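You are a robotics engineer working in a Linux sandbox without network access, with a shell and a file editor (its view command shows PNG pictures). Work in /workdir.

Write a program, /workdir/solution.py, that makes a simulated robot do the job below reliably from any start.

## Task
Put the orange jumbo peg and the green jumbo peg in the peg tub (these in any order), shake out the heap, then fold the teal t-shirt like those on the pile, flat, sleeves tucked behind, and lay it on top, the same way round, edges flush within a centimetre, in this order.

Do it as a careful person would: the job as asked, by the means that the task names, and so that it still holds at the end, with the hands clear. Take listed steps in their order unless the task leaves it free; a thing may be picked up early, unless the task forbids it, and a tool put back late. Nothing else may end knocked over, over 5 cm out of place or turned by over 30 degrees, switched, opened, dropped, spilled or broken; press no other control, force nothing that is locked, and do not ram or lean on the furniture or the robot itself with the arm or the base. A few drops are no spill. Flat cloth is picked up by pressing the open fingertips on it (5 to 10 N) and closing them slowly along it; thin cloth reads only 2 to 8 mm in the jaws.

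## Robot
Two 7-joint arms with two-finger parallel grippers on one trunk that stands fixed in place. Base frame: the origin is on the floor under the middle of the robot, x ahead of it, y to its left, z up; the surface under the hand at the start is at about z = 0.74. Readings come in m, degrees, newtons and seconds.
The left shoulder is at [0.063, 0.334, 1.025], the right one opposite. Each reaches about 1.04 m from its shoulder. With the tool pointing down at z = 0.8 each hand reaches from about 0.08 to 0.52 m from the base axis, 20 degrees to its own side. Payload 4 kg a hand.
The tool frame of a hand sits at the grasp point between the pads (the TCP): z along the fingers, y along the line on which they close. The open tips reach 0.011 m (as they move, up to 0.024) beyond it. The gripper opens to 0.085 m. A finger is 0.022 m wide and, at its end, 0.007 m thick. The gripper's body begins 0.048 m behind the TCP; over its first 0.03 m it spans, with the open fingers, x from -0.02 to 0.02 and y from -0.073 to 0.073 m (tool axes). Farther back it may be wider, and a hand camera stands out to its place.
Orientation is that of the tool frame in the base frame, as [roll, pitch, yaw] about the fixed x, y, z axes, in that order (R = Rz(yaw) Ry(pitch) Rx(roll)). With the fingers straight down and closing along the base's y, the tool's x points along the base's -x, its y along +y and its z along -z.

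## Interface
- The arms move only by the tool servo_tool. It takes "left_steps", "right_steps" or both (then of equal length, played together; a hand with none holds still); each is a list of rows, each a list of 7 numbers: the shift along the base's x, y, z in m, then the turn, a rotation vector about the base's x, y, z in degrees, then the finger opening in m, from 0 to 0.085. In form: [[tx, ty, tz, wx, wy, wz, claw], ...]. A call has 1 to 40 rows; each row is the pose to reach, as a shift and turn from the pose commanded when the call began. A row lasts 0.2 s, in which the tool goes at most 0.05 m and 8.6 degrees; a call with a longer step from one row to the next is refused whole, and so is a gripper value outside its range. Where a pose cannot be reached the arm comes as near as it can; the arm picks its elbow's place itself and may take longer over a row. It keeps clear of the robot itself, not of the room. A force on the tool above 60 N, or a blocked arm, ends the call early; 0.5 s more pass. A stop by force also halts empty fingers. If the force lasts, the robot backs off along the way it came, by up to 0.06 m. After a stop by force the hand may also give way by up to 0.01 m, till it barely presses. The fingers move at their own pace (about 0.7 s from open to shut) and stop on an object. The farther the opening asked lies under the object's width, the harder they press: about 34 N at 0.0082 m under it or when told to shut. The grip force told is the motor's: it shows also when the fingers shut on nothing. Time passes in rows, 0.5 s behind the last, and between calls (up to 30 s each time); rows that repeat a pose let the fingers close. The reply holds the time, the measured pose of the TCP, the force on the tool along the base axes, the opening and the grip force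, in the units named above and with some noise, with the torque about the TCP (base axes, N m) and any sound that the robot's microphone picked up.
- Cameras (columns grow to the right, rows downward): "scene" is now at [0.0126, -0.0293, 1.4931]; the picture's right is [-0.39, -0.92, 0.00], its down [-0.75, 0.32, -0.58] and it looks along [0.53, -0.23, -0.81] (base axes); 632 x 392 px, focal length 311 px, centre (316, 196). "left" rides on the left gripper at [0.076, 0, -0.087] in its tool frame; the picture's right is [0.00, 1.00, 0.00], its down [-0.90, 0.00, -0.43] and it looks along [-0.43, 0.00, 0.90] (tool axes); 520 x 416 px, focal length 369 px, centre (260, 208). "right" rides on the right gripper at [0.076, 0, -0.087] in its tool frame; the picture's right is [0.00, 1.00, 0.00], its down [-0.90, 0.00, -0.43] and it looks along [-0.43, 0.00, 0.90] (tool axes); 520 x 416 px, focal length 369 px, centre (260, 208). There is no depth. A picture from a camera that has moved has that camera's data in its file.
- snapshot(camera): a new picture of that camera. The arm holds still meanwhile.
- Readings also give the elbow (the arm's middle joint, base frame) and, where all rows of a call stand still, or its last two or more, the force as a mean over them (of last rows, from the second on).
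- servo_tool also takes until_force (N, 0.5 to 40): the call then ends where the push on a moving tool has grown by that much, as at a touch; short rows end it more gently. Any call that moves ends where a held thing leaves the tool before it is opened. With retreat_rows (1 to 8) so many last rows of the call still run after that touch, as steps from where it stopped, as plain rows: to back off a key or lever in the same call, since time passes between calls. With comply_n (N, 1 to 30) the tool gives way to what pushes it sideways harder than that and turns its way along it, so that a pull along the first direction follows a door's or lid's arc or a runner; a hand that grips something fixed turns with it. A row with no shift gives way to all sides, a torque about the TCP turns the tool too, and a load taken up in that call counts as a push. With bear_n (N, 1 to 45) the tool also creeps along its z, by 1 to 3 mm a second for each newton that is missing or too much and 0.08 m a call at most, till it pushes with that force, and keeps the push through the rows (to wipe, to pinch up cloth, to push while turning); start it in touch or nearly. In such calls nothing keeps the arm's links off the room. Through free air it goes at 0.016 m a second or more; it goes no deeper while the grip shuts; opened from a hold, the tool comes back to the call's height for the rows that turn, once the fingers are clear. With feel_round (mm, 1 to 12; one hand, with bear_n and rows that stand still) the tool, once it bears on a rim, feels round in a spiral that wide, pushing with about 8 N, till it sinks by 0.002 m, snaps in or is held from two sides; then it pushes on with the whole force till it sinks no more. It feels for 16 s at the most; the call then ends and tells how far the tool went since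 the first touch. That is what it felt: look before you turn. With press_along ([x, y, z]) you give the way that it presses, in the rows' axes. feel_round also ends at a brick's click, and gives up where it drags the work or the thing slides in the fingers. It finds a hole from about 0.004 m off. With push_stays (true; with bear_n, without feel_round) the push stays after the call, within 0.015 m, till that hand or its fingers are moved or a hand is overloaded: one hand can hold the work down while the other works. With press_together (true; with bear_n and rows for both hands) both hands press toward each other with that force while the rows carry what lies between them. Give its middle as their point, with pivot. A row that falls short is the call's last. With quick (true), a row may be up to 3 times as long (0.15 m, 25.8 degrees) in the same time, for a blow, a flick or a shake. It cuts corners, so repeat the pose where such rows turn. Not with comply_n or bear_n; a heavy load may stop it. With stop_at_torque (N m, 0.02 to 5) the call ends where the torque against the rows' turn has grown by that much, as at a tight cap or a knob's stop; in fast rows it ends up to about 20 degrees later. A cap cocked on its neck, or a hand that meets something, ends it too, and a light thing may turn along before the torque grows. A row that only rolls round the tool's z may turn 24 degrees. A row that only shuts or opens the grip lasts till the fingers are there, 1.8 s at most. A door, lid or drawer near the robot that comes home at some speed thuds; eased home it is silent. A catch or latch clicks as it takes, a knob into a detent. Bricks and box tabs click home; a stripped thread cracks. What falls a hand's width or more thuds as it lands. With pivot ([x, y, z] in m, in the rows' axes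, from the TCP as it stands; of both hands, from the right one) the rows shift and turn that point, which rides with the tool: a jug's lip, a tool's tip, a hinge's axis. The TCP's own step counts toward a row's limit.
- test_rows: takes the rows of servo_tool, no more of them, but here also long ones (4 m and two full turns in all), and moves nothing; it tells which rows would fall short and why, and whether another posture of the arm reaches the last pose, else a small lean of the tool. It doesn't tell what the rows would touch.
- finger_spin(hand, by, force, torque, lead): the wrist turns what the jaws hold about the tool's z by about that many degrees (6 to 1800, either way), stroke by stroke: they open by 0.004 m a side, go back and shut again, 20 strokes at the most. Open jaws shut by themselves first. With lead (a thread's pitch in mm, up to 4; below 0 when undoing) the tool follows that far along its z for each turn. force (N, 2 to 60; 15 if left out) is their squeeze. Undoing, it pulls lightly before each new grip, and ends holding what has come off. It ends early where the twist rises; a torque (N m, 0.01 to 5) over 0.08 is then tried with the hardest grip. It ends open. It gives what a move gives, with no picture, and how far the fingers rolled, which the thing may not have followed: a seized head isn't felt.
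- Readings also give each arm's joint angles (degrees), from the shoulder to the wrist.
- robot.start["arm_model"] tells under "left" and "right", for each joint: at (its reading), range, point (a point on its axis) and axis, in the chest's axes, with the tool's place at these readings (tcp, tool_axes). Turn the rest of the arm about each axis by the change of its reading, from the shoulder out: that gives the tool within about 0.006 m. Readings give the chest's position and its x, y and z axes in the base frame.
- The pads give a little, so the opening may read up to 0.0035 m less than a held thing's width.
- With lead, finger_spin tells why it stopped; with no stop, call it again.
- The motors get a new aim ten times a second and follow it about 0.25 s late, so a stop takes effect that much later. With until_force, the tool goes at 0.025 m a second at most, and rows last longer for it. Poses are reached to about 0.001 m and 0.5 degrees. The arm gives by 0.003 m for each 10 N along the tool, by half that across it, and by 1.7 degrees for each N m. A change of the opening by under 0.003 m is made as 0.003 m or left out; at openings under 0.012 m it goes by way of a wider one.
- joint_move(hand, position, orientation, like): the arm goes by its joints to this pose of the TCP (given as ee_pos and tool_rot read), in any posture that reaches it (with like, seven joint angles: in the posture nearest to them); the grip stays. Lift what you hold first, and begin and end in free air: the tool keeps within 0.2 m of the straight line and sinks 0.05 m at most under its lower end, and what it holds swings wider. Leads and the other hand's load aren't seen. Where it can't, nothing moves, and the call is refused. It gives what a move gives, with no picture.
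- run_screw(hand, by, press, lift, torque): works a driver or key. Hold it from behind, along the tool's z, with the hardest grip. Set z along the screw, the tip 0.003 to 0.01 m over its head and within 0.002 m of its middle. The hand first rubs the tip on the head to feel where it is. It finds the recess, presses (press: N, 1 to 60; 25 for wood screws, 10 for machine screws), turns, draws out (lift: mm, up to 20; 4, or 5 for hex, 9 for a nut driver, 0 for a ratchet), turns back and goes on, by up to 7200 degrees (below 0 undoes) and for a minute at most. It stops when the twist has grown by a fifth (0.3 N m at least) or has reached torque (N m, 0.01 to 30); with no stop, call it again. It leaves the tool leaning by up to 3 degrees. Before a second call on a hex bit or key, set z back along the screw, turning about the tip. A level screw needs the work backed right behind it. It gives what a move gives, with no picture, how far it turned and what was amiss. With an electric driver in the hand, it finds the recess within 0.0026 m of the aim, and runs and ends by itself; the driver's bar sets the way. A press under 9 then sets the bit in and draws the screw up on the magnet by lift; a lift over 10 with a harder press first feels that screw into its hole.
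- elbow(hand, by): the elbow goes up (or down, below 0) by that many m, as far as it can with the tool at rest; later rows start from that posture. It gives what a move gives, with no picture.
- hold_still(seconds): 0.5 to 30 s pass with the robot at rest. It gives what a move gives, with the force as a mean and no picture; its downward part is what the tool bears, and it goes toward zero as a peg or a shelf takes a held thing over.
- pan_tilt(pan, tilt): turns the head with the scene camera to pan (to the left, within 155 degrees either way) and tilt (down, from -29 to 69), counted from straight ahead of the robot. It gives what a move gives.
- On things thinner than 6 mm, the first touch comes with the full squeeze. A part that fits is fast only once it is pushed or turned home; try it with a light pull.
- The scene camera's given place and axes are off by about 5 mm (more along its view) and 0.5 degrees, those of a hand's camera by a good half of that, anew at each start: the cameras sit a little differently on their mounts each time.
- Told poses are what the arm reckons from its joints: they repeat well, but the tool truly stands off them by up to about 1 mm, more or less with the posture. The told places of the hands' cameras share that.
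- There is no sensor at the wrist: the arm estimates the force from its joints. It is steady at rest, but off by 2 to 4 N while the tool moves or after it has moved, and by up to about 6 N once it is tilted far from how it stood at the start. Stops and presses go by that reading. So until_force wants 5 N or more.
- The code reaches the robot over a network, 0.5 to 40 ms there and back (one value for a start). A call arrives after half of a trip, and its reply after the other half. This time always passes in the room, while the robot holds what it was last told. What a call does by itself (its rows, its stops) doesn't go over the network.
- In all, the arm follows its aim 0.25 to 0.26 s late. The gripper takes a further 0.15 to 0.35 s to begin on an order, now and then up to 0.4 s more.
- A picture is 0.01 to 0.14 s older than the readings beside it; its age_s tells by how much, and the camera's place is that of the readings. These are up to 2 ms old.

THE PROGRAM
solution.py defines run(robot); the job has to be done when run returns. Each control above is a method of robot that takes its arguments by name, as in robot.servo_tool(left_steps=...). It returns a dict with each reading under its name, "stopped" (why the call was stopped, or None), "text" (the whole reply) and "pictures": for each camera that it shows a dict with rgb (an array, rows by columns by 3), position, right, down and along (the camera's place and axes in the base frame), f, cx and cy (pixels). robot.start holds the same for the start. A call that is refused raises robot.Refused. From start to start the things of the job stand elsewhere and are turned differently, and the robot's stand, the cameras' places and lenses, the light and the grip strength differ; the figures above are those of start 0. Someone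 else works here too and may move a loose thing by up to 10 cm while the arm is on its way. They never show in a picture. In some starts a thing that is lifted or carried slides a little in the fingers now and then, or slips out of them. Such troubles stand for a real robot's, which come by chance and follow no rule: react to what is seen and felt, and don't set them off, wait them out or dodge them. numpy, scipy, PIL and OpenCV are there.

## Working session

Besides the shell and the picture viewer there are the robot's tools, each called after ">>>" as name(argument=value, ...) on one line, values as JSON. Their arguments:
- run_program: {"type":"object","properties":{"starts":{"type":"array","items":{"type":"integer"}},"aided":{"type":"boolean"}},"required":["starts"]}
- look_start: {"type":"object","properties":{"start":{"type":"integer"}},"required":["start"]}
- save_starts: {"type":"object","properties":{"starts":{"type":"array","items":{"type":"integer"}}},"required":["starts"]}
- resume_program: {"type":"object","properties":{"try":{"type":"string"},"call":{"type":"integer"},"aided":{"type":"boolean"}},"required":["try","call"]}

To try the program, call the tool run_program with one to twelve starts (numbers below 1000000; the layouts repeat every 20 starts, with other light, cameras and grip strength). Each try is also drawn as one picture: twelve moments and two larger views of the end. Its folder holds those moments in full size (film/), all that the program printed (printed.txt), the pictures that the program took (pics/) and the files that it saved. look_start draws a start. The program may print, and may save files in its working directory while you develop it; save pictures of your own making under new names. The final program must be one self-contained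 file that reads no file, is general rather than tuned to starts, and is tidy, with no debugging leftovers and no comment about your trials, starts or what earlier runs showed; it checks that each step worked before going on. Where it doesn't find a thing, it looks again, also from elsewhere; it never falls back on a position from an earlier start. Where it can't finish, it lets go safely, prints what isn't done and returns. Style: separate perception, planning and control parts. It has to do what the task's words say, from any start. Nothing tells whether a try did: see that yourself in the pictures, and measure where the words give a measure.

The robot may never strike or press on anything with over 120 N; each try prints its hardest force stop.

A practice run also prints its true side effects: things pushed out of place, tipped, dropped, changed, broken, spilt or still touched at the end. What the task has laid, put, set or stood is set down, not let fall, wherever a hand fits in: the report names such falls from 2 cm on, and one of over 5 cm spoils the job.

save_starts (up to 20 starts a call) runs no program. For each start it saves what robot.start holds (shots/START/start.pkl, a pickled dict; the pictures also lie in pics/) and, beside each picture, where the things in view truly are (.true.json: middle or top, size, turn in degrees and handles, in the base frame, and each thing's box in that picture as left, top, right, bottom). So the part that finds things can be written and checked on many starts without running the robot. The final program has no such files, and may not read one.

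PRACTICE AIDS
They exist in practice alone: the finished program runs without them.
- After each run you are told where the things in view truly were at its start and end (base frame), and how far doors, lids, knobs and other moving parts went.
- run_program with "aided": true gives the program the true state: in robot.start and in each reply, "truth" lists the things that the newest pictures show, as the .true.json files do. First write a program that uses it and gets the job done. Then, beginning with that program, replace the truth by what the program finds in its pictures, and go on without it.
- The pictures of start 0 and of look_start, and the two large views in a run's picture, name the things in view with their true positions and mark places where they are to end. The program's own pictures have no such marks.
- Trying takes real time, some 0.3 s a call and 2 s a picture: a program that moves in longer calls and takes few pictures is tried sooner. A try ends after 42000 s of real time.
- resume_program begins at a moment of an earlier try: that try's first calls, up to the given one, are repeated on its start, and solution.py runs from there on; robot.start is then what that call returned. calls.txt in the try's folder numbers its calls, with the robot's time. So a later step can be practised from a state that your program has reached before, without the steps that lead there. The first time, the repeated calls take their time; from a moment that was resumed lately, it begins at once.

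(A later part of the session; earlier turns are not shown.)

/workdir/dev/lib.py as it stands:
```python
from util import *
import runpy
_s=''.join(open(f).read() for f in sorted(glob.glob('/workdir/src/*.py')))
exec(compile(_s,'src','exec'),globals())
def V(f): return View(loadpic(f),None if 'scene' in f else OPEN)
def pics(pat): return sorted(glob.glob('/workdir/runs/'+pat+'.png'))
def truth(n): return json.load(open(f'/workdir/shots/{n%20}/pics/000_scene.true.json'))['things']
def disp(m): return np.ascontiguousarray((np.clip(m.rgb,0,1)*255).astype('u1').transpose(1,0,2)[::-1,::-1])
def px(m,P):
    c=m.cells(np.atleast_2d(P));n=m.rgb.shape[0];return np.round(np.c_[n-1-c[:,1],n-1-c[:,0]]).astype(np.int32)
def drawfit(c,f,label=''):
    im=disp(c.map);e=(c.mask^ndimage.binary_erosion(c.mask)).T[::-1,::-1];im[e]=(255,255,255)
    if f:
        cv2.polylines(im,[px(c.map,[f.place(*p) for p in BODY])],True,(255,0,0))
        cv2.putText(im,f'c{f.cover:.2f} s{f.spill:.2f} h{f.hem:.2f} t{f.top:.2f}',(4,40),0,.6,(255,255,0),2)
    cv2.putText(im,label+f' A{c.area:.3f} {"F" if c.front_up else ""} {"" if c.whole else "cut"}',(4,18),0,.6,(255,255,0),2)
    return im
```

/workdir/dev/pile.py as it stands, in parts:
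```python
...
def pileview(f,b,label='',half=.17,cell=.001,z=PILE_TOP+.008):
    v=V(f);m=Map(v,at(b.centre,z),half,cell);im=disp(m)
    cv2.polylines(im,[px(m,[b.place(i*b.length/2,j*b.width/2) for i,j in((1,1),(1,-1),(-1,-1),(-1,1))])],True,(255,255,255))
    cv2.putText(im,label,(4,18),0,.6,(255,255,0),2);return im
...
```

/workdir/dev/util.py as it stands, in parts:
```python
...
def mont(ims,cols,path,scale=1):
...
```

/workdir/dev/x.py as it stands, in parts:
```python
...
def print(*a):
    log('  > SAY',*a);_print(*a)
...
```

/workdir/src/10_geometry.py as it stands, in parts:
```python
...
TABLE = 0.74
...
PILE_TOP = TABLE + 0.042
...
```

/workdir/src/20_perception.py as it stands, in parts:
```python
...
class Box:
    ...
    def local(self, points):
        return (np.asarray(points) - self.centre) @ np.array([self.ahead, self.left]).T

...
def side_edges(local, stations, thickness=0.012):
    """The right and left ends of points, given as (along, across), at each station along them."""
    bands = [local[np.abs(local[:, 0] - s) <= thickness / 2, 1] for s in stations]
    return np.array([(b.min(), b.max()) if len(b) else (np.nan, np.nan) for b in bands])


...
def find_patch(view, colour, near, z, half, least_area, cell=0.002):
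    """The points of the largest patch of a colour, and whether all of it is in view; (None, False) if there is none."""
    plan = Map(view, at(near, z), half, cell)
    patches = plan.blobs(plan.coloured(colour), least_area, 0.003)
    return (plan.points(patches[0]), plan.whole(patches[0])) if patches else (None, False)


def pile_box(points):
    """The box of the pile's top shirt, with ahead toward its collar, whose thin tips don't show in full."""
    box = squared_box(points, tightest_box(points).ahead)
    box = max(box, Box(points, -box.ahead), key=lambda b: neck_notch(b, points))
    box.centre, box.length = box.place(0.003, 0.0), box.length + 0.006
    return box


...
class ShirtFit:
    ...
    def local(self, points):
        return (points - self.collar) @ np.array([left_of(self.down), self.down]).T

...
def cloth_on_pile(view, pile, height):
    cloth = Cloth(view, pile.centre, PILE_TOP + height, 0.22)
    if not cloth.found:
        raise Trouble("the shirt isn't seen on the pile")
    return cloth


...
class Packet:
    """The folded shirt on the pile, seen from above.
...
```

>>> run_program(starts=[500,501,502,503,504,505,506,507,508,509,510,511])

```text
start 500: the program ran to its end; ended at 1013 s after 379 calls; force stops 0; side effects: none; picture: runs/024_start500/film.png
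truly, at the start (base frame, m): jumbo peg middle [0.471, -0.426, 0.756], turned -91.0 degrees; peg tub top [0.573, -0.437, 0.752], turned -96.0 degrees; jumbo peg middle [0.4, -0.403, 0.756], turned 130.0 degrees; teal t-shirt middle [0.523, -0.099, 0.775], its own corners (two of the hem, then the upper outer ends) [[0.567, -0.107, 0.741], [0.517, -0.126, 0.742], [0.408, -0.109, 0.741], [0.563, -0.042, 0.741]], the middle of its top edge [0.494, -0.099, 0.796], 18% lying open; folded pink t-shirt middle [0.398, 0.175, 0.771], turned -88.0 degrees; small wooden board middle [0.513, -0.43, 0.744], turned -96.0 degrees; peg tub middle [0.573, -0.437, 0.77], turned -96.0 degrees; folded yellow t-shirt middle [0.408, 0.179, 0.75], turned -89.0 degrees
truly, at the end (base frame, m): jumbo peg middle [0.552, -0.433, 0.76], turned -96.0 degrees; peg tub top [0.573, -0.437, 0.752], turned -96.0 degrees; jumbo peg middle [0.595, -0.437, 0.76], turned 84.0 degrees; teal t-shirt middle [0.399, 0.175, 0.796], its own corners (two of the hem, then the upper outer ends) [[0.461, 0.187, 0.792], [0.472, 0.16, 0.791], [0.474, 0.109, 0.789], [0.44, 0.25, 0.791]], the middle of its top edge [0.495, 0.168, 0.8], 25% lying open; small wooden board middle [0.513, -0.43, 0.744], turned -96.0 degrees; peg tub middle [0.573, -0.437, 0.77], turned -96.0 degrees; folded pink t-shirt middle [0.398, 0.175, 0.771], turned -88.0 degrees
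folding the shirt: it doesn't lie neatly on the pile
Done: the pegs are in the tub and the t-shirt lies folded on the pile.

start 501: the program ran to its end; ended at 798 s after 280 calls; force stops 0; side effects: none; picture: runs/024_start501/film.png
truly, at the start (base frame, m): jumbo peg middle [0.475, -0.389, 0.756], turned -81.0 degrees; peg tub top [0.577, -0.381, 0.752], turned -86.0 degrees; jumbo peg middle [0.417, -0.393, 0.756], turned -92.0 degrees; teal t-shirt middle [0.523, -0.1, 0.775], its own corners (two of the hem, then the upper outer ends) [[0.567, -0.107, 0.741], [0.517, -0.127, 0.742], [0.407, -0.109, 0.741], [0.563, -0.042, 0.741]], the middle of its top edge [0.494, -0.099, 0.796], 18% lying open; folded pink t-shirt middle [0.397, 0.181, 0.771], turned -89.0 degrees; folded yellow t-shirt middle [0.405, 0.183, 0.75], turned -91.0 degrees; small wooden board middle [0.517, -0.386, 0.744], turned -86.0 degrees; peg tub middle [0.577, -0.381, 0.77], turned -86.0 degrees
truly, at the end (base frame, m): jumbo peg middle [0.549, -0.382, 0.76], turned -89.0 degrees; peg tub top [0.573, -0.375, 0.752], turned -90.0 degrees; jumbo peg middle [0.591, -0.383, 0.76], turned -89.0 degrees; teal t-shirt middle [0.391, 0.18, 0.795], its own corners (two of the hem, then the upper outer ends) [[0.468, 0.215, 0.79], [0.469, 0.142, 0.789], [0.439, 0.105, 0.791], [0.437, 0.243, 0.791]], the middle of its top edge [0.504, 0.171, 0.784], 29% lying open; small wooden board middle [0.513, -0.375, 0.744], turned -90.0 degrees; peg tub middle [0.573, -0.375, 0.77], turned -90.0 degrees; folded pink t-shirt middle [0.397, 0.181, 0.771], turned -89.0 degrees; folded yellow t-shirt middle [0.405, 0.183, 0.75], turned -91.0 degrees
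Done: the pegs are in the tub and the t-shirt lies folded on the pile.

start 502: the program ran to its end; ended at 1847 s after 683 calls; force stops 0; side effects: none; picture: runs/024_start502/film.png
truly, at the start (base frame, m): jumbo peg middle [0.582, -0.473, 0.756], turned -100.0 degrees; peg tub top [0.68, -0.5, 0.752], turned -105.0 degrees; jumbo peg middle [0.526, -0.458, 0.756], turned -111.0 degrees; teal t-shirt middle [0.623, -0.149, 0.775], its own corners (two of the hem, then the upper outer ends) [[0.667, -0.157, 0.741], [0.617, -0.176, 0.742], [0.508, -0.159, 0.741], [0.663, -0.092, 0.741]], the middle of its top edge [0.594, -0.149, 0.796], 18% lying open; folded pink t-shirt middle [0.491, 0.112, 0.771], turned -88.0 degrees; folded yellow t-shirt middle [0.5, 0.115, 0.75], turned -89.0 degrees; small wooden board middle [0.622, -0.484, 0.744], turned -105.0 degrees; peg tub middle [0.68, -0.5, 0.77], turned -105.0 degrees
truly, at the end (base frame, m): jumbo peg middle [0.665, -0.494, 0.76], turned -106.0 degrees; peg tub top [0.681, -0.5, 0.752], turned -105.0 degrees; jumbo peg middle [0.704, -0.512, 0.76], turned -106.0 degrees; teal t-shirt middle [0.486, 0.11, 0.795], its own corners (two of the hem, then the upper outer ends) [[0.56, 0.121, 0.794], [0.561, 0.09, 0.79], [0.545, 0.047, 0.793], [0.531, 0.185, 0.79]], the middle of its top edge [0.598, 0.118, 0.789], 26% lying open; small wooden board middle [0.622, -0.484, 0.744], turned -105.0 degrees
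folding the shirt: the right hand didn't get through
folding the shirt: it doesn't lie neatly on the pile
spreading the shirt: the left hand doesn't hold the shirt
folding the shirt: the right hand didn't get through
Done: the pegs are in the tub and the t-shirt lies folded on the pile.

start 503: the program ran to its end; ended at 945 s after 347 calls; force stops 0; side effects: none; picture: runs/024_start503/film.png
truly, at the start (base frame, m): jumbo peg middle [0.479, -0.388, 0.756], turned -91.0 degrees; peg tub top [0.581, -0.398, 0.752], turned -96.0 degrees; jumbo peg middle [0.422, -0.382, 0.756], turned -102.0 degrees; teal t-shirt middle [0.519, -0.103, 0.772], its own corners (two of the hem, then the upper outer ends) [[0.515, -0.024, 0.741], [0.524, -0.096, 0.741], [0.421, -0.152, 0.741], [0.596, -0.048, 0.741]], the middle of its top edge [0.497, -0.187, 0.745], 21% lying open; peg tub middle [0.581, -0.398, 0.77], turned -96.0 degrees; small wooden board middle [0.521, -0.392, 0.744], turned -96.0 degrees; folded pink t-shirt middle [0.403, 0.15, 0.771], turned -96.0 degrees; folded yellow t-shirt middle [0.41, 0.146, 0.75], turned -98.0 degrees
truly, at the end (base frame, m): jumbo peg middle [0.562, -0.413, 0.76], turned -93.0 degrees; peg tub top [0.583, -0.412, 0.752], turned -92.0 degrees; jumbo peg middle [0.605, -0.413, 0.76], turned -93.0 degrees; teal t-shirt middle [0.399, 0.15, 0.795], its own corners (two of the hem, then the upper outer ends) [[0.469, 0.171, 0.79], [0.463, 0.115, 0.79], [0.458, 0.082, 0.792], [0.458, 0.21, 0.798]], the middle of its top edge [0.513, 0.134, 0.782], 29% lying open; small wooden board middle [0.522, -0.407, 0.744], turned -93.0 degrees; peg tub middle [0.583, -0.412, 0.77], turned -92.0 degrees
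folding the shirt: it doesn't lie neatly on the pile
Done: the pegs are in the tub and the t-shirt lies folded on the pile.

start 504: the program ran to its end; ended at 1328 s after 468 calls; force stops 0; side effects: none; picture: runs/024_start504/film.png
truly, at the start (base frame, m): jumbo peg middle [0.54, -0.23, 0.756], turned -79.0 degrees; peg tub top [0.641, -0.22, 0.752], turned -84.0 degrees; jumbo peg middle [0.482, -0.236, 0.756], turned -90.0 degrees; teal t-shirt middle [0.551, 0.053, 0.772], its own corners (two of the hem, then the upper outer ends) [[0.555, -0.026, 0.741], [0.546, 0.046, 0.741], [0.649, 0.103, 0.741], [0.474, -0.002, 0.741]], the middle of its top edge [0.573, 0.137, 0.745], 20% lying open; small wooden board middle [0.581, -0.226, 0.744], turned -84.0 degrees; peg tub middle [0.641, -0.22, 0.77], turned -84.0 degrees; folded pink t-shirt middle [0.447, 0.332, 0.771], turned -89.0 degrees; folded yellow t-shirt middle [0.455, 0.334, 0.75], turned -91.0 degrees
truly, at the end (base frame, m): jumbo peg middle [0.62, -0.223, 0.76], turned -83.0 degrees; peg tub top [0.642, -0.22, 0.752], turned -84.0 degrees; jumbo peg middle [0.662, -0.219, 0.76], turned -85.0 degrees; teal t-shirt middle [0.444, 0.333, 0.795], its own corners (two of the hem, then the upper outer ends) [[0.521, 0.351, 0.789], [0.517, 0.304, 0.789], [0.471, 0.289, 0.791], [0.495, 0.388, 0.79]], the middle of its top edge [0.546, 0.326, 0.783], 26% lying open; folded pink t-shirt middle [0.447, 0.332, 0.771], turned -89.0 degrees; folded yellow t-shirt middle [0.455, 0.334, 0.75], turned -91.0 degrees
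folding the shirt: the sides aren't folded in evenly
Done: the pegs are in the tub and the t-shirt lies folded on the pile.

start 505: the program ran to its end; ended at 538 s after 192 calls; force stops 0; side effects: none; picture: runs/024_start505/film.png
truly, at the start (base frame, m): jumbo peg middle [0.541, -0.339, 0.756], turned -91.0 degrees; peg tub top [0.643, -0.35, 0.752], turned -96.0 degrees; jumbo peg middle [0.484, -0.333, 0.756], turned -102.0 degrees; teal t-shirt middle [0.551, -0.047, 0.772], its own corners (two of the hem, then the upper outer ends) [[0.555, -0.126, 0.741], [0.546, -0.054, 0.741], [0.649, 0.002, 0.741], [0.474, -0.102, 0.741]], the middle of its top edge [0.573, 0.037, 0.745], 20% lying open; folded pink t-shirt middle [0.456, 0.208, 0.771], turned -90.0 degrees; folded yellow t-shirt middle [0.464, 0.209, 0.75], turned -91.0 degrees; small wooden board middle [0.583, -0.343, 0.744], turned -96.0 degrees; peg tub middle [0.643, -0.35, 0.77], turned -96.0 degrees
truly, at the end (base frame, m): jumbo peg middle [0.626, -0.356, 0.76], turned -91.0 degrees; peg tub top [0.65, -0.356, 0.752], turned -92.0 degrees; jumbo peg middle [0.67, -0.358, 0.76], turned -91.0 degrees; teal t-shirt middle [0.446, 0.206, 0.795], its own corners (two of the hem, then the upper outer ends) [[0.526, 0.253, 0.789], [0.516, 0.151, 0.789], [0.491, 0.157, 0.797], [0.502, 0.247, 0.79]], the middle of its top edge [0.559, 0.197, 0.783], 30% lying open; folded pink t-shirt middle [0.456, 0.208, 0.771], turned -90.0 degrees; small wooden board middle [0.589, -0.354, 0.744], turned -94.0 degrees; folded yellow t-shirt middle [0.464, 0.209, 0.75], turned -91.0 degrees
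Done: the pegs are in the tub and the t-shirt lies folded on the pile.

start 506: the program ran to its end; ended at 1900 s after 707 calls; force stops 0; side effects: none; picture: runs/024_start506/film.png
truly, at the start (base frame, m): jumbo peg middle [0.463, -0.515, 0.756], turned -88.0 degrees; peg tub top [0.565, -0.521, 0.752], turned -93.0 degrees; jumbo peg middle [0.405, -0.512, 0.756], turned -99.0 degrees; teal t-shirt middle [0.497, -0.15, 0.775], its own corners (two of the hem, then the upper outer ends) [[0.453, -0.143, 0.741], [0.503, -0.123, 0.742], [0.613, -0.14, 0.741], [0.457, -0.208, 0.741]], the middle of its top edge [0.527, -0.15, 0.796], 18% lying open; folded pink t-shirt middle [0.397, 0.132, 0.771], turned -89.0 degrees; folded yellow t-shirt middle [0.405, 0.134, 0.75], turned -91.0 degrees; small wooden board middle [0.505, -0.518, 0.744], turned -93.0 degrees; peg tub middle [0.565, -0.521, 0.77], turned -93.0 degrees
truly, at the end (base frame, m): jumbo peg middle [0.543, -0.518, 0.76], turned -93.0 degrees; peg tub top [0.566, -0.521, 0.752], turned -93.0 degrees; jumbo peg middle [0.586, -0.519, 0.76], turned -93.0 degrees; teal t-shirt middle [0.396, 0.131, 0.796], its own corners (two of the hem, then the upper outer ends) [[0.467, 0.163, 0.791], [0.467, 0.121, 0.79], [0.451, 0.039, 0.783], [0.429, 0.192, 0.792]], the middle of its top edge [0.49, 0.108, 0.808], 25% lying open; small wooden board middle [0.505, -0.518, 0.744], turned -93.0 degrees; peg tub middle [0.566, -0.521, 0.77], turned -93.0 degrees; leaflet middle [0.743, 0.682, 1.193], turned -90.0 degrees
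orange peg: it isn't in the fingers
folding the shirt: it doesn't lie neatly on the pile
folding the shirt: the right hand didn't get through
folding the shirt: the right hand didn't get through
Done: the pegs are in the tub and the t-shirt lies folded on the pile.

start 507: the program ran to its end; ended at 532 s after 202 calls; force stops 0; side effects: none; picture: runs/024_start507/film.png
truly, at the start (base frame, m): jumbo peg middle [0.475, -0.486, 0.756], turned -70.0 degrees; peg tub top [0.573, -0.459, 0.752], turned -75.0 degrees; jumbo peg middle [0.419, -0.502, 0.756], turned -81.0 degrees; teal t-shirt middle [0.519, -0.103, 0.772], its own corners (two of the hem, then the upper outer ends) [[0.515, -0.024, 0.741], [0.524, -0.096, 0.741], [0.421, -0.152, 0.741], [0.596, -0.048, 0.741]], the middle of its top edge [0.497, -0.187, 0.745], 21% lying open; folded pink t-shirt middle [0.397, 0.182, 0.771], turned -89.0 degrees; folded yellow t-shirt middle [0.405, 0.184, 0.75], turned -91.0 degrees; small wooden board middle [0.515, -0.475, 0.744], turned -75.0 degrees; peg tub middle [0.573, -0.459, 0.77], turned -75.0 degrees
truly, at the end (base frame, m): jumbo peg middle [0.55, -0.466, 0.76], turned -75.0 degrees; peg tub top [0.574, -0.459, 0.752], turned -74.0 degrees; jumbo peg middle [0.591, -0.457, 0.76], turned -75.0 degrees; teal t-shirt middle [0.392, 0.178, 0.795], its own corners (two of the hem, then the upper outer ends) [[0.471, 0.206, 0.79], [0.47, 0.133, 0.79], [0.437, 0.13, 0.798], [0.446, 0.228, 0.793]], the middle of its top edge [0.503, 0.179, 0.783], 28% lying open; small wooden board middle [0.515, -0.475, 0.744], turned -75.0 degrees; peg tub middle [0.574, -0.459, 0.77], turned -74.0 degrees; folded pink t-shirt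 middle [0.397, 0.182, 0.771], turned -89.0 degrees; folded yellow t-shirt middle [0.405, 0.184, 0.75], turned -91.0 degrees
Done: the pegs are in the tub and the t-shirt lies folded on the pile.

start 508: the program ran to its end; ended at 1129 s after 418 calls; force stops 0; side effects: none; picture: runs/024_start508/film.png
truly, at the start (base frame, m): jumbo peg middle [0.47, -0.33, 0.756], turned -65.0 degrees; peg tub top [0.565, -0.294, 0.752], turned -70.0 degrees; jumbo peg middle [0.415, -0.35, 0.756], turned -76.0 degrees; teal t-shirt middle [0.523, 0.001, 0.775], its own corners (two of the hem, then the upper outer ends) [[0.567, -0.007, 0.741], [0.517, -0.026, 0.742], [0.407, -0.009, 0.741], [0.563, 0.058, 0.741]], the middle of its top edge [0.494, 0.001, 0.796], 18% lying open; peg tub middle [0.565, -0.294, 0.77], turned -70.0 degrees; small wooden board middle [0.509, -0.315, 0.744], turned -70.0 degrees; folded pink t-shirt middle [0.397, 0.282, 0.771], turned -89.0 degrees; folded yellow t-shirt middle [0.405, 0.284, 0.75], turned -91.0 degrees
truly, at the end (base frame, m): jumbo peg middle [0.548, -0.3, 0.76], turned -71.0 degrees; peg tub top [0.566, -0.294, 0.752], turned -70.0 degrees; jumbo peg middle [0.587, -0.286, 0.76], turned -70.0 degrees; teal t-shirt middle [0.395, 0.276, 0.795], its own corners (two of the hem, then the upper outer ends) [[0.466, 0.292, 0.794], [0.466, 0.251, 0.79], [0.457, 0.226, 0.792], [0.42, 0.365, 0.784]], the middle of its top edge [0.496, 0.273, 0.783], 27% lying open; folded pink t-shirt middle [0.397, 0.282, 0.771], turned -89.0 degrees; folded yellow t-shirt middle [0.405, 0.284, 0.75], turned -91.0 degrees; small wooden board middle [0.509, -0.315, 0.744], turned -70.0 degrees; peg tub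 middle [0.566, -0.294, 0.77], turned -70.0 degrees
orange peg: it is no longer where it was
orange peg: it is no longer where it was
folding the shirt: it doesn't lie neatly on the pile
spreading the shirt: the right hand doesn't hold the shirt
Done: the pegs are in the tub and the t-shirt lies folded on the pile.

start 509: the program ran to its end; ended at 174 s after 70 calls; force stops 0; side effects: none; picture: runs/024_start509/film.png
truly, at the start (base frame, m): jumbo peg middle [0.469, -0.33, 0.756], turned -87.0 degrees; peg tub top [0.571, -0.334, 0.752], turned -92.0 degrees; jumbo peg middle [0.411, -0.328, 0.756], turned -98.0 degrees; teal t-shirt middle [0.519, -0.003, 0.772], its own corners (two of the hem, then the upper outer ends) [[0.515, 0.076, 0.741], [0.524, 0.004, 0.741], [0.421, -0.052, 0.741], [0.596, 0.052, 0.741]], the middle of its top edge [0.497, -0.087, 0.745], 21% lying open; small wooden board middle [0.511, -0.332, 0.744], turned -92.0 degrees; peg tub middle [0.571, -0.334, 0.77], turned -92.0 degrees; folded pink t-shirt middle [0.402, 0.247, 0.771], turned -89.0 degrees; folded yellow t-shirt middle [0.41, 0.249, 0.75], turned -90.0 degrees
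truly, at the end (base frame, m): jumbo peg middle [0.469, -0.33, 0.756], turned -87.0 degrees; peg tub top [0.571, -0.334, 0.752], turned -92.0 degrees; jumbo peg middle [0.593, -0.335, 0.76], turned -92.0 degrees; teal t-shirt middle [0.519, -0.003, 0.772], its own corners (two of the hem, then the upper outer ends) [[0.515, 0.076, 0.741], [0.524, 0.004, 0.741], [0.421, -0.052, 0.741], [0.596, 0.052, 0.741]], the middle of its top edge [0.497, -0.087, 0.745], 21% lying open; folded pink t-shirt middle [0.402, 0.247, 0.771], turned -89.0 degrees; small wooden board middle [0.511, -0.332, 0.744], turned -92.0 degrees; folded yellow t-shirt middle [0.41, 0.249, 0.75], turned -90.0 degrees; peg tub middle [0.571, -0.334, 0.77], turned -92.0 degrees
orange peg: it is no longer where it was
orange peg: it is no longer where it was
orange peg: it is no longer where it was
orange peg: it is no longer where it was
orange peg: it is no longer where it was
orange peg: it is no longer where it was
orange peg: it is no longer where it was
orange peg: it is no longer where it was
orange peg: it is no longer where it was
Stopped: the pegs aren't both in the tub. Not done: putting the pegs in the tub; shaking out the t-shirt, folding it and laying it on the pile.

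start 510: the program ran to its end; ended at 1453 s after 519 calls; force stops 0; side effects: none; picture: runs/024_start510/film.png
truly, at the start (base frame, m): jumbo peg middle [0.624, -0.429, 0.756], turned -76.0 degrees; peg tub top [0.725, -0.413, 0.752], turned -81.0 degrees; jumbo peg middle [0.566, -0.437, 0.756], turned -87.0 degrees; teal t-shirt middle [0.651, -0.047, 0.772], its own corners (two of the hem, then the upper outer ends) [[0.655, -0.126, 0.741], [0.646, -0.054, 0.741], [0.749, 0.002, 0.741], [0.574, -0.102, 0.741]], the middle of its top edge [0.673, 0.037, 0.745], 20% lying open; folded pink t-shirt middle [0.549, 0.176, 0.771], turned -85.0 degrees; small wooden board middle [0.665, -0.422, 0.744], turned -81.0 degrees; folded yellow t-shirt middle [0.559, 0.181, 0.75], turned -87.0 degrees; peg tub middle [0.725, -0.413, 0.77], turned -81.0 degrees
truly, at the end (base frame, m): jumbo peg middle [0.705, -0.417, 0.76], turned -82.0 degrees; peg tub top [0.726, -0.414, 0.752], turned -81.0 degrees; jumbo peg middle [0.747, -0.411, 0.76], turned -83.0 degrees; teal t-shirt middle [0.545, 0.179, 0.796], its own corners (two of the hem, then the upper outer ends) [[0.617, 0.208, 0.798], [0.614, 0.149, 0.792], [0.618, 0.118, 0.793], [0.576, 0.26, 0.791]], the middle of its top edge [0.65, 0.203, 0.783], 27% lying open
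folding the shirt: it doesn't lie neatly on the pile
Done: the pegs are in the tub and the t-shirt lies folded on the pile.

start 511: the program ran to its end; ended at 2563 s after 918 calls; force stops 0; side effects: none; picture: runs/024_start511/film.png
truly, at the start (base frame, m): jumbo peg middle [0.595, -0.28, 0.756], turned -78.0 degrees; peg tub top [0.697, -0.268, 0.752], turned -83.0 degrees; jumbo peg middle [0.523, -0.269, 0.756], turned -54.0 degrees; teal t-shirt middle [0.597, 0.05, 0.775], its own corners (two of the hem, then the upper outer ends) [[0.553, 0.057, 0.741], [0.603, 0.077, 0.742], [0.713, 0.059, 0.741], [0.557, -0.008, 0.741]], the middle of its top edge [0.627, 0.049, 0.796], 18% lying open; small wooden board middle [0.637, -0.275, 0.744], turned -83.0 degrees; peg tub middle [0.697, -0.268, 0.77], turned -83.0 degrees; folded pink t-shirt middle [0.512, 0.329, 0.771], turned -84.0 degrees; folded yellow t-shirt middle [0.522, 0.336, 0.75], turned -85.0 degrees
truly, at the end (base frame, m): jumbo peg middle [0.678, -0.272, 0.76], turned -84.0 degrees; peg tub top [0.697, -0.268, 0.752], turned -83.0 degrees; jumbo peg middle [0.719, -0.266, 0.76], turned -83.0 degrees; teal t-shirt middle [0.51, 0.331, 0.795], its own corners (two of the hem, then the upper outer ends) [[0.573, 0.354, 0.792], [0.594, 0.277, 0.788], [0.564, 0.253, 0.793], [0.559, 0.396, 0.796]], the middle of its top edge [0.613, 0.335, 0.783], 28% lying open; folded pink t-shirt middle [0.512, 0.329, 0.771], turned -84.0 degrees; folded yellow t-shirt middle [0.522, 0.336, 0.75], turned -85.0 degrees
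folding the shirt: it doesn't lie neatly on the pile
folding the shirt: it doesn't lie neatly on the pile
folding the shirt: it doesn't lie neatly on the pile
folding the shirt: it doesn't lie neatly on the pile
Done: the pegs are in the tub and the t-shirt lies folded on the pile.
```

```bash
cd /workdir; cat dev/ex.py; ls runs/024_start509 runs/024_start509/pics | head -70; sed -n 1,40p runs/024_start509/calls.txt | cut -c1-200; ls -la --time-style=full-iso runs/024_*/printed.txt
```

```text
"""ex.py run starts tags: tagged pictures"""
import sys
from pile import *
def tagged(run,n):
    d=f'/workdir/runs/{run}_start{n}';L=open(d+'/log.txt').read().split('\n')
    fs=sorted(glob.glob(d+'/pics/*.png'),key=lambda f:int(os.path.basename(f).split('_')[0]));fs=[f for f in fs if '/000_' not in f];k=-1;T={}
    for l in L:
        if ' snap ' in l: k+=1
        if '> PIC' in l: T[tuple(l.split()[2:4])]=fs[k]
    return T
def upright(f,b,along,label,cell=.0016):
    v=V(f);m=Map(v,at(b.place(along,0),PILE_TOP+.22),.26,cell,(at(-b.left,0),-UP))
    im=np.ascontiguousarray((np.clip(m.rgb,0,1)*255).astype('u1')[:,70:-70]);cv2.line(im,(im.shape[1]//2,0),(im.shape[1]//2,20),(255,255,255));cv2.line(im,(im.shape[1]//2,290),(im.shape[1]//2,325),(255,255,255))
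    cv2.putText(im,label,(4,18),0,.5,(255,255,0),2);return im
if __name__=='__main__':
    run=sys.argv[1];ims=[]
    for n in sys.argv[2].split(','):
        b,_=pile_of(run,n);T=tagged(run,n)
        for t in sys.argv[3].split(','):
            tag,cam=t.split(':');cam={'s':'scene','l':'left','r':'right'}[cam]
            f=T.get((tag,cam))
            if f is None: ims.append(np.zeros_like(ims[-1]));continue
            ims.append(upright(f,b,.08,n+' '+t) if tag[0]=='H' else pileview(f,b,n+' '+t,half=.16,cell=.0011,z=PILE_TOP+(.006 if tag[0]=='L' else .015)))
    mont(ims,int(sys.argv[4]),'/workdir/view/a.png',1)
runs/024_start509:
calls.txt
film
film.png
pics
printed.txt
solution.py

runs/024_start509/pics:
000_left.json
000_left.png
000_right.json
000_right.png
000_scene.json
000_scene.png
006_scene.json
006_scene.png
008_left.json
008_left.png
011_scene.json
011_scene.png
013_right.json
013_right.png
015_right.json
015_right.png
018_right.json
018_right.png
026_right.json
026_right.png
034_right.json
034_right.png
037_right.json
037_right.png
041_right.json
041_right.png
044_right.json
044_right.png
048_right.json
048_right.png
051_right.json
051_right.png
055_right.json
055_right.png
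058_right.json
058_right.png
062_right.json
062_right.png
065_right.json
065_right.png
069_right.json
069_right.png
071_right.json
071_right.png
075_right.json
075_right.png
078_right.json
078_right.png
081_right.json
081_right.png
084_right.json
084_right.png
087_right.json
087_right.png
090_right.json
090_right.png
1 8.7 s joint_move
2 15.5 s joint_move
3 16.6 s pan_tilt
4 16.6 s snapshot
5 19.5 s joint_move
6 19.5 s snapshot
7 22.4 s joint_move
8 22.4 s snapshot
9 24.4 s joint_move
10 24.4 s snapshot
11 25.3 s joint_move
12 25.3 s snapshot
13 31.4 s joint_move
14 31.4 s snapshot
15 32.7 s servo_tool
16 37.1 s servo_tool
17 37.8 s servo_tool
18 39.1 s servo_tool
19 40.0 s servo_tool
20 41.9 s servo_tool
21 41.9 s snapshot
22 47.1 s servo_tool
23 48.2 s servo_tool
24 49.1 s servo_tool
25 51.0 s servo_tool
26 56.0 s joint_move
27 56.0 s snapshot
28 62.3 s joint_move
29 62.3 s snapshot
30 67.3 s joint_move
31 69.3 s joint_move
32 69.3 s snapshot
33 75.6 s joint_move
34 75.6 s snapshot
35 80.6 s joint_move
36 82.5 s joint_move
37 82.5 s snapshot
38 88.9 s joint_move
39 88.9 s snapshot
40 93.9 s joint_move
-rw-r--r-- 1 agent agent 124 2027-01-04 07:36:49.407855439 +0000 runs/024_start500/printed.txt
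-rw-r--r-- 1 agent agent  71 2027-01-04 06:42:41.307718440 +0000 runs/024_start501/printed.txt
-rw-r--r-- 1 agent agent 288 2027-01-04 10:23:18.768276774 +0000 runs/024_start502/printed.txt
-rw-r--r-- 1 agent agent 124 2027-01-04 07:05:08.167775248 +0000 runs/024_start503/printed.txt
-rw-r--r-- 1 agent agent 124 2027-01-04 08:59:34.916064876 +0000 runs/024_start504/printed.txt
-rw-r--r-- 1 agent agent  71 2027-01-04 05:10:14.115484469 +0000 runs/024_start505/printed.txt
-rw-r--r-- 1 agent agent 266 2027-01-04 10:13:04.740954254 +0000 runs/024_start506/printed.txt
-rw-r--r-- 1 agent agent  71 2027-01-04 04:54:47.280285905 +0000 runs/024_start507/printed.txt
-rw-r--r-- 1 agent agent 265 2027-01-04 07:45:42.043877905 +0000 runs/024_start508/printed.txt
-rw-r--r-- 1 agent agent 513 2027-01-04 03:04:40.539166715 +0000 runs/024_start509/printed.txt
-rw-r--r-- 1 agent agent 124 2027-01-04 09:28:36.464138332 +0000 runs/024_start510/printed.txt
-rw-r--r-- 1 agent agent 283 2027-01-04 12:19:56.405719437 +0000 runs/024_start511/printed.txt
```

```bash
cd /workdir/dev; cat pile.py | head -50; cat ../runs/024_start509/pics/037_right.json; ls
```

```text
"""pile.py run starts [which,..] [cols]: strip and pile views"""
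import sys,re
from lib import *
def marks(run,n,key):
    d=f'/workdir/runs/{run}_start{n}';L=open(d+'/log.txt').read().split('\n')
    fs=sorted(glob.glob(d+'/pics/*.png'),key=lambda f:int(os.path.basename(f).split('_')[0]));fs=[f for f in fs if '/000_' not in f];k=-1;row=[]
    for l in L:
        if ' snap ' in l: k+=1
        if key in l and fs[k] not in row: row.append(fs[k])
    return row
def pile_of(run,n):
    for f in sorted(glob.glob(f'/workdir/runs/{run}_start{n}/pics/*left.png'))[1:4]:
        v=V(f);p,w=find_patch(v,'pink',v.position[:2],PILE_TOP-.01,.3,.015)
        if p is not None and w:
            b=pile_box(p)
            if np.linalg.norm(b.centre-v.position[:2])<.12: return b,f
def pileview(f,b,label='',half=.17,cell=.001,z=PILE_TOP+.008):
    v=V(f);m=Map(v,at(b.centre,z),half,cell);im=disp(m)
    cv2.polylines(im,[px(m,[b.place(i*b.length/2,j*b.width/2) for i,j in((1,1),(1,-1),(-1,-1),(-1,1))])],True,(255,255,255))
    cv2.putText(im,label,(4,18),0,.6,(255,255,0),2);return im
if __name__=='__main__':
    ims=[];run=sys.argv[1]
    for n in sys.argv[2].split(','):
        b,f0=pile_of(run,n);fs=marks(run,n,'OVERHANG')
        for k in eval('['+sys.argv[3]+']'):
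            if k=='p': ims.append(pileview(f0,b,n+' pile',z=PILE_TOP-.01))
            elif k<len(fs): ims.append(pileview(fs[k],b,n+':'+os.path.basename(fs[k])[:3]))
    mont(ims,int(sys.argv[4]) if len(sys.argv)>4 else 5,'/workdir/view/a.png',1)
{"position": [0.6239, -0.261, 0.9836], "right": [0.9948, -0.1025, -0.004], "down": [-0.091, -0.8995, 0.4274], "along": [-0.0474, -0.4248, -0.904], "f": 369.1, "cx": 260.0, "cy": 208.0, "age_s": 0.024}base0.py
benches.py
c1.py
c2.py
common.py
dry.py
e.py
e1.py
ed.py
ex.py
fits.py
g.py
g2.py
g3.py
hang.py
hooks.py
kin0.py
last.py
lib.py
m.py
mk.sh
mock.py
p2.py
packs.py
pile.py
s2.py
s3.py
s4.py
s5.py
s6.py
seq.py
show.py
strips.py
t.py
t2.py
t3.py
t4.py
tv.py
u.py
u2.py
util.py
w.py
x.py
```

```bash
cd /workdir/dev; cat lib.py; cat > f.py <<'E'
"""f.py run [starts]: packets of final-build runs (no log)"""
from pile import *
def pics(run,n): return sorted(glob.glob(f'/workdir/runs/{run}_start{n}/pics/*.png'),key=lambda f:int(os.path.basename(f).split('_')[0]))[3:]
def starts(run): return [d.split('start')[1] for d in sorted(glob.glob(f'/workdir/runs/{run}_*'))]
def packets(run,n):
    fs=pics(run,n);b=None;R=[]
    for k,f in enumerate(fs):
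        if 'left' not in f: continue
        v=V(f)
        if abs(v.position[2]-TABLE-.42)>.01: continue
        if k and 'scene' in fs[k-1] and k>4 and b is not None and np.linalg.norm(b.centre-v.position[:2])<.12:
            R.append((f,b,k));continue
        if k<3 or (k+1<len(fs) and 'scene' in fs[k+1]):
            p,w=find_patch(v,'pink',v.position[:2],PILE_TOP-.021,.3,.015)
            if p is not None and w: b=pile_box(p)
    return R
if __name__=='__main__':
    run=sys.argv[1];ims=[];fin=[]
    for n in (sys.argv[2].split(',') if len(sys.argv)>2 else starts(run)):
        R=packets(run,n)
        for j,(f,b,k) in enumerate(R):
            try: p=Packet(V(f),b)
            except Trouble as t: print(n,f,t);continue
            c=cloth_on_pile(V(f),b,.008);P=b.local(c.points);h=np.array([b.length,b.width])/2
            s=side_edges(P,np.arange(-.08,.061,.02));o=np.percentile(P,[.1,99.85],0)
            print(n,os.path.basename(f)[:4],'FINAL' if j==len(R)-1 else '     ',f'mis {p.misfit:.4f} off {p.off_centre:.4f} r {p.roughness:.3f}','near %d far %d right %d left %d'%tuple(np.round(1e3*np.array([-o[0,0]-h[0],o[1,0]-h[0],-o[0,1]-h[1],o[1,1]-h[1]]))),'R',(1e3*(-s[:,0]-h[1])).round().astype(int),'L',(1e3*(s[:,1]-h[1])).round().astype(int),b.centre.round(3))
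            (fin if j==len(R)-1 else ims).append(pileview(f,b,f'{n} {p.misfit:.4f}',half=.15,cell=.0008))
    mont(fin,4,'/workdir/view/a.png',1)
    if ims: mont(ims,4,'/workdir/view/b.png',1)
E
python3 f.py 024
```

```text
from util import *
import runpy
_s=''.join(open(f).read() for f in sorted(glob.glob('/workdir/src/*.py')))
exec(compile(_s,'src','exec'),globals())
def V(f): return View(loadpic(f),None if 'scene' in f else OPEN)
def pics(pat): return sorted(glob.glob('/workdir/runs/'+pat+'.png'))
def truth(n): return json.load(open(f'/workdir/shots/{n%20}/pics/000_scene.true.json'))['things']
def disp(m): return np.ascontiguousarray((np.clip(m.rgb,0,1)*255).astype('u1').transpose(1,0,2)[::-1,::-1])
def px(m,P):
    c=m.cells(np.atleast_2d(P));n=m.rgb.shape[0];return np.round(np.c_[n-1-c[:,1],n-1-c[:,0]]).astype(np.int32)
def drawfit(c,f,label=''):
    im=disp(c.map);e=(c.mask^ndimage.binary_erosion(c.mask)).T[::-1,::-1];im[e]=(255,255,255)
    if f:
        cv2.polylines(im,[px(c.map,[f.place(*p) for p in BODY])],True,(255,0,0))
        cv2.putText(im,f'c{f.cover:.2f} s{f.spill:.2f} h{f.hem:.2f} t{f.top:.2f}',(4,40),0,.6,(255,255,0),2)
    cv2.putText(im,label+f' A{c.area:.3f} {"F" if c.front_up else ""} {"" if c.whole else "cut"}',(4,18),0,.6,(255,255,0),2)
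    return im
500 240_       mis 0.0097 off 0.0019 r 0.044 near -8 far 6 right 4 left 2 R [1 2 3 5 5 5 3 2] L [1 2 1 1 2 3 1 2] [0.397 0.177]
500 424_ FINAL mis 0.0082 off 0.0003 r 0.075 near -7 far 1 right -2 left -2 R [-11 -10 -10  -9  -6  -7  -4  -2] L [-5 -4 -4 -3 -4 -3 -2 -2] [0.396 0.177]
501 324_ FINAL mis 0.0045 off 0.0022 r 0.061 near -1 far -1 right 4 left 4 R [-4 -2 -1 -1  0  1  1  0] L [2 4 3 5 4 3 3 0] [0.395 0.179]
502 383_       mis 0.0148 off 0.0086 r 0.099 near -1 far 8 right 15 left 12 R [-10  -9  -8  -4   1  14  19   8] L [ 3  4  5  7  7  7  8 13] [0.49  0.113]
502 738_ FINAL mis 0.0085 off 0.0046 r 0.069 near 0 far 3 right -7 left -2 R [-8 -9 -8 -6 -7 -8 -9 -8] L [-14 -12 -11  -8  -5  -5  -2  -2] [0.49  0.113]
503 231_       mis 0.0118 off 0.0094 r 0.053 near 2 far 0 right -3 left 12 R [-7 -5 -5 -4 -4 -3 -1 -1] L [ 3  3  2  3  5  6  8 12] [0.402 0.153]
503 392_ FINAL mis 0.0029 off 0.0002 r 0.056 near 0 far 3 right 2 left 1 R [-3 -3 -3 -2  0  1  1  2] L [2 1 1 0 1 0 2 3] [0.401 0.154]
504 517_ FINAL mis 0.0058 off 0.0061 r 0.062 near -1 far 0 right -3 left -1 R [-10  -7  -6  -6  -5  -7  -8  -6] L [ 1 -2 -2 -3 -3 -6 -6 -5] [0.45  0.333]
505 228_ FINAL mis 0.0099 off 0.0037 r 0.054 near 3 far -2 right 7 left 10 R [-1  4  4  7  7  4  7 -5] L [10  7  5  4  6  7  4  2] [0.452 0.203]
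506 254_       mis 0.0115 off 0.0179 r 0.112 near -4 far -4 right 9 left 11 R [6 7 7 6 4 5 6 8] L [ 9 10 10  7 12 12 11 12] [0.395 0.136]
506 759_ FINAL mis 0.0076 off 0.0098 r 0.096 near -5 far -4 right 0 left 1 R [-12 -11  -8  -8  -9  -5   2  -6] L [ 3 -2 -2 -1 -1 -2 -4 -7] [0.396 0.135]
507 238_ FINAL mis 0.0024 off 0.0002 r 0.071 near -1 far 0 right 2 left -2 R [ 2  1  1  0 -1 -1 -2 -1] L [-3 -3 -4 -3 -3 -2  0 -1] [0.396 0.178]
508 250_       mis 0.0127 off 0.0059 r 0.046 near -1 far 7 right 13 left 9 R [13 12 11  9  8  8 11 12] L [-2  0  1  2  4  5  8 10] [0.391 0.28 ]
508 467_ FINAL mis 0.0083 off 0.0021 r 0.067 near -3 far 1 right 4 left -4 R [-3 -2 -1 -1  0  0  1  4] L [-14 -12 -11 -10  -6  -3  -3  -4] [0.392 0.28 ]
510 363_       mis 0.0102 off 0.0068 r 0.044 near -2 far 10 right 6 left -2 R [ 7  5  5  5  5  2 -1 -1] L [-5 -5 -4 -3 -2  0 -2 -1] [0.55  0.175]
510 572_ FINAL mis 0.0071 off 0.0109 r 0.056 near -6 far 2 right -6 left 7 R [-9 -8 -7 -6 -5 -5 -6 -8] L [-8 -6 -2  2  4  7  7  8] [0.549 0.175]
511 222_       mis 0.0100 off 0.0020 r 0.058 near -8 far 3 right -1 left 5 R [-6 -5 -4 -4 -4 -3 -1  0] L [ 7  4  2  2  1 -1 -1 -2] [0.515 0.329]
511 445_       mis 0.0164 off 0.0047 r 0.068 near -4 far 16 right 15 left 3 R [-2 -1 -1 -1  0 14 18  9] L [1 2 2 2 3 3 4 4] [0.515 0.329]
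511 616_       mis 0.0098 off 0.0092 r 0.046 near -8 far 1 right 9 left 9 R [-7 -4 -1  1  2  7 11 10] L [-4 -4 -2  1  3  6  6  7] [0.515 0.33 ]
511 791_       mis 0.0143 off 0.0161 r 0.041 near -4 far 8 right 13 left 14 R [12 13 14 14 13 11  9  9] L [ 3  5  6  9 11 13 14 15] [0.515 0.33 ]
511 976_ FINAL mis 0.0082 off 0.0047 r 0.062 near 0 far 1 right 8 left 4 R [-10  -8  -3  -1   2   4   9   9] L [1 0 0 1 2 3 4 5] [0.515 0.329]
```

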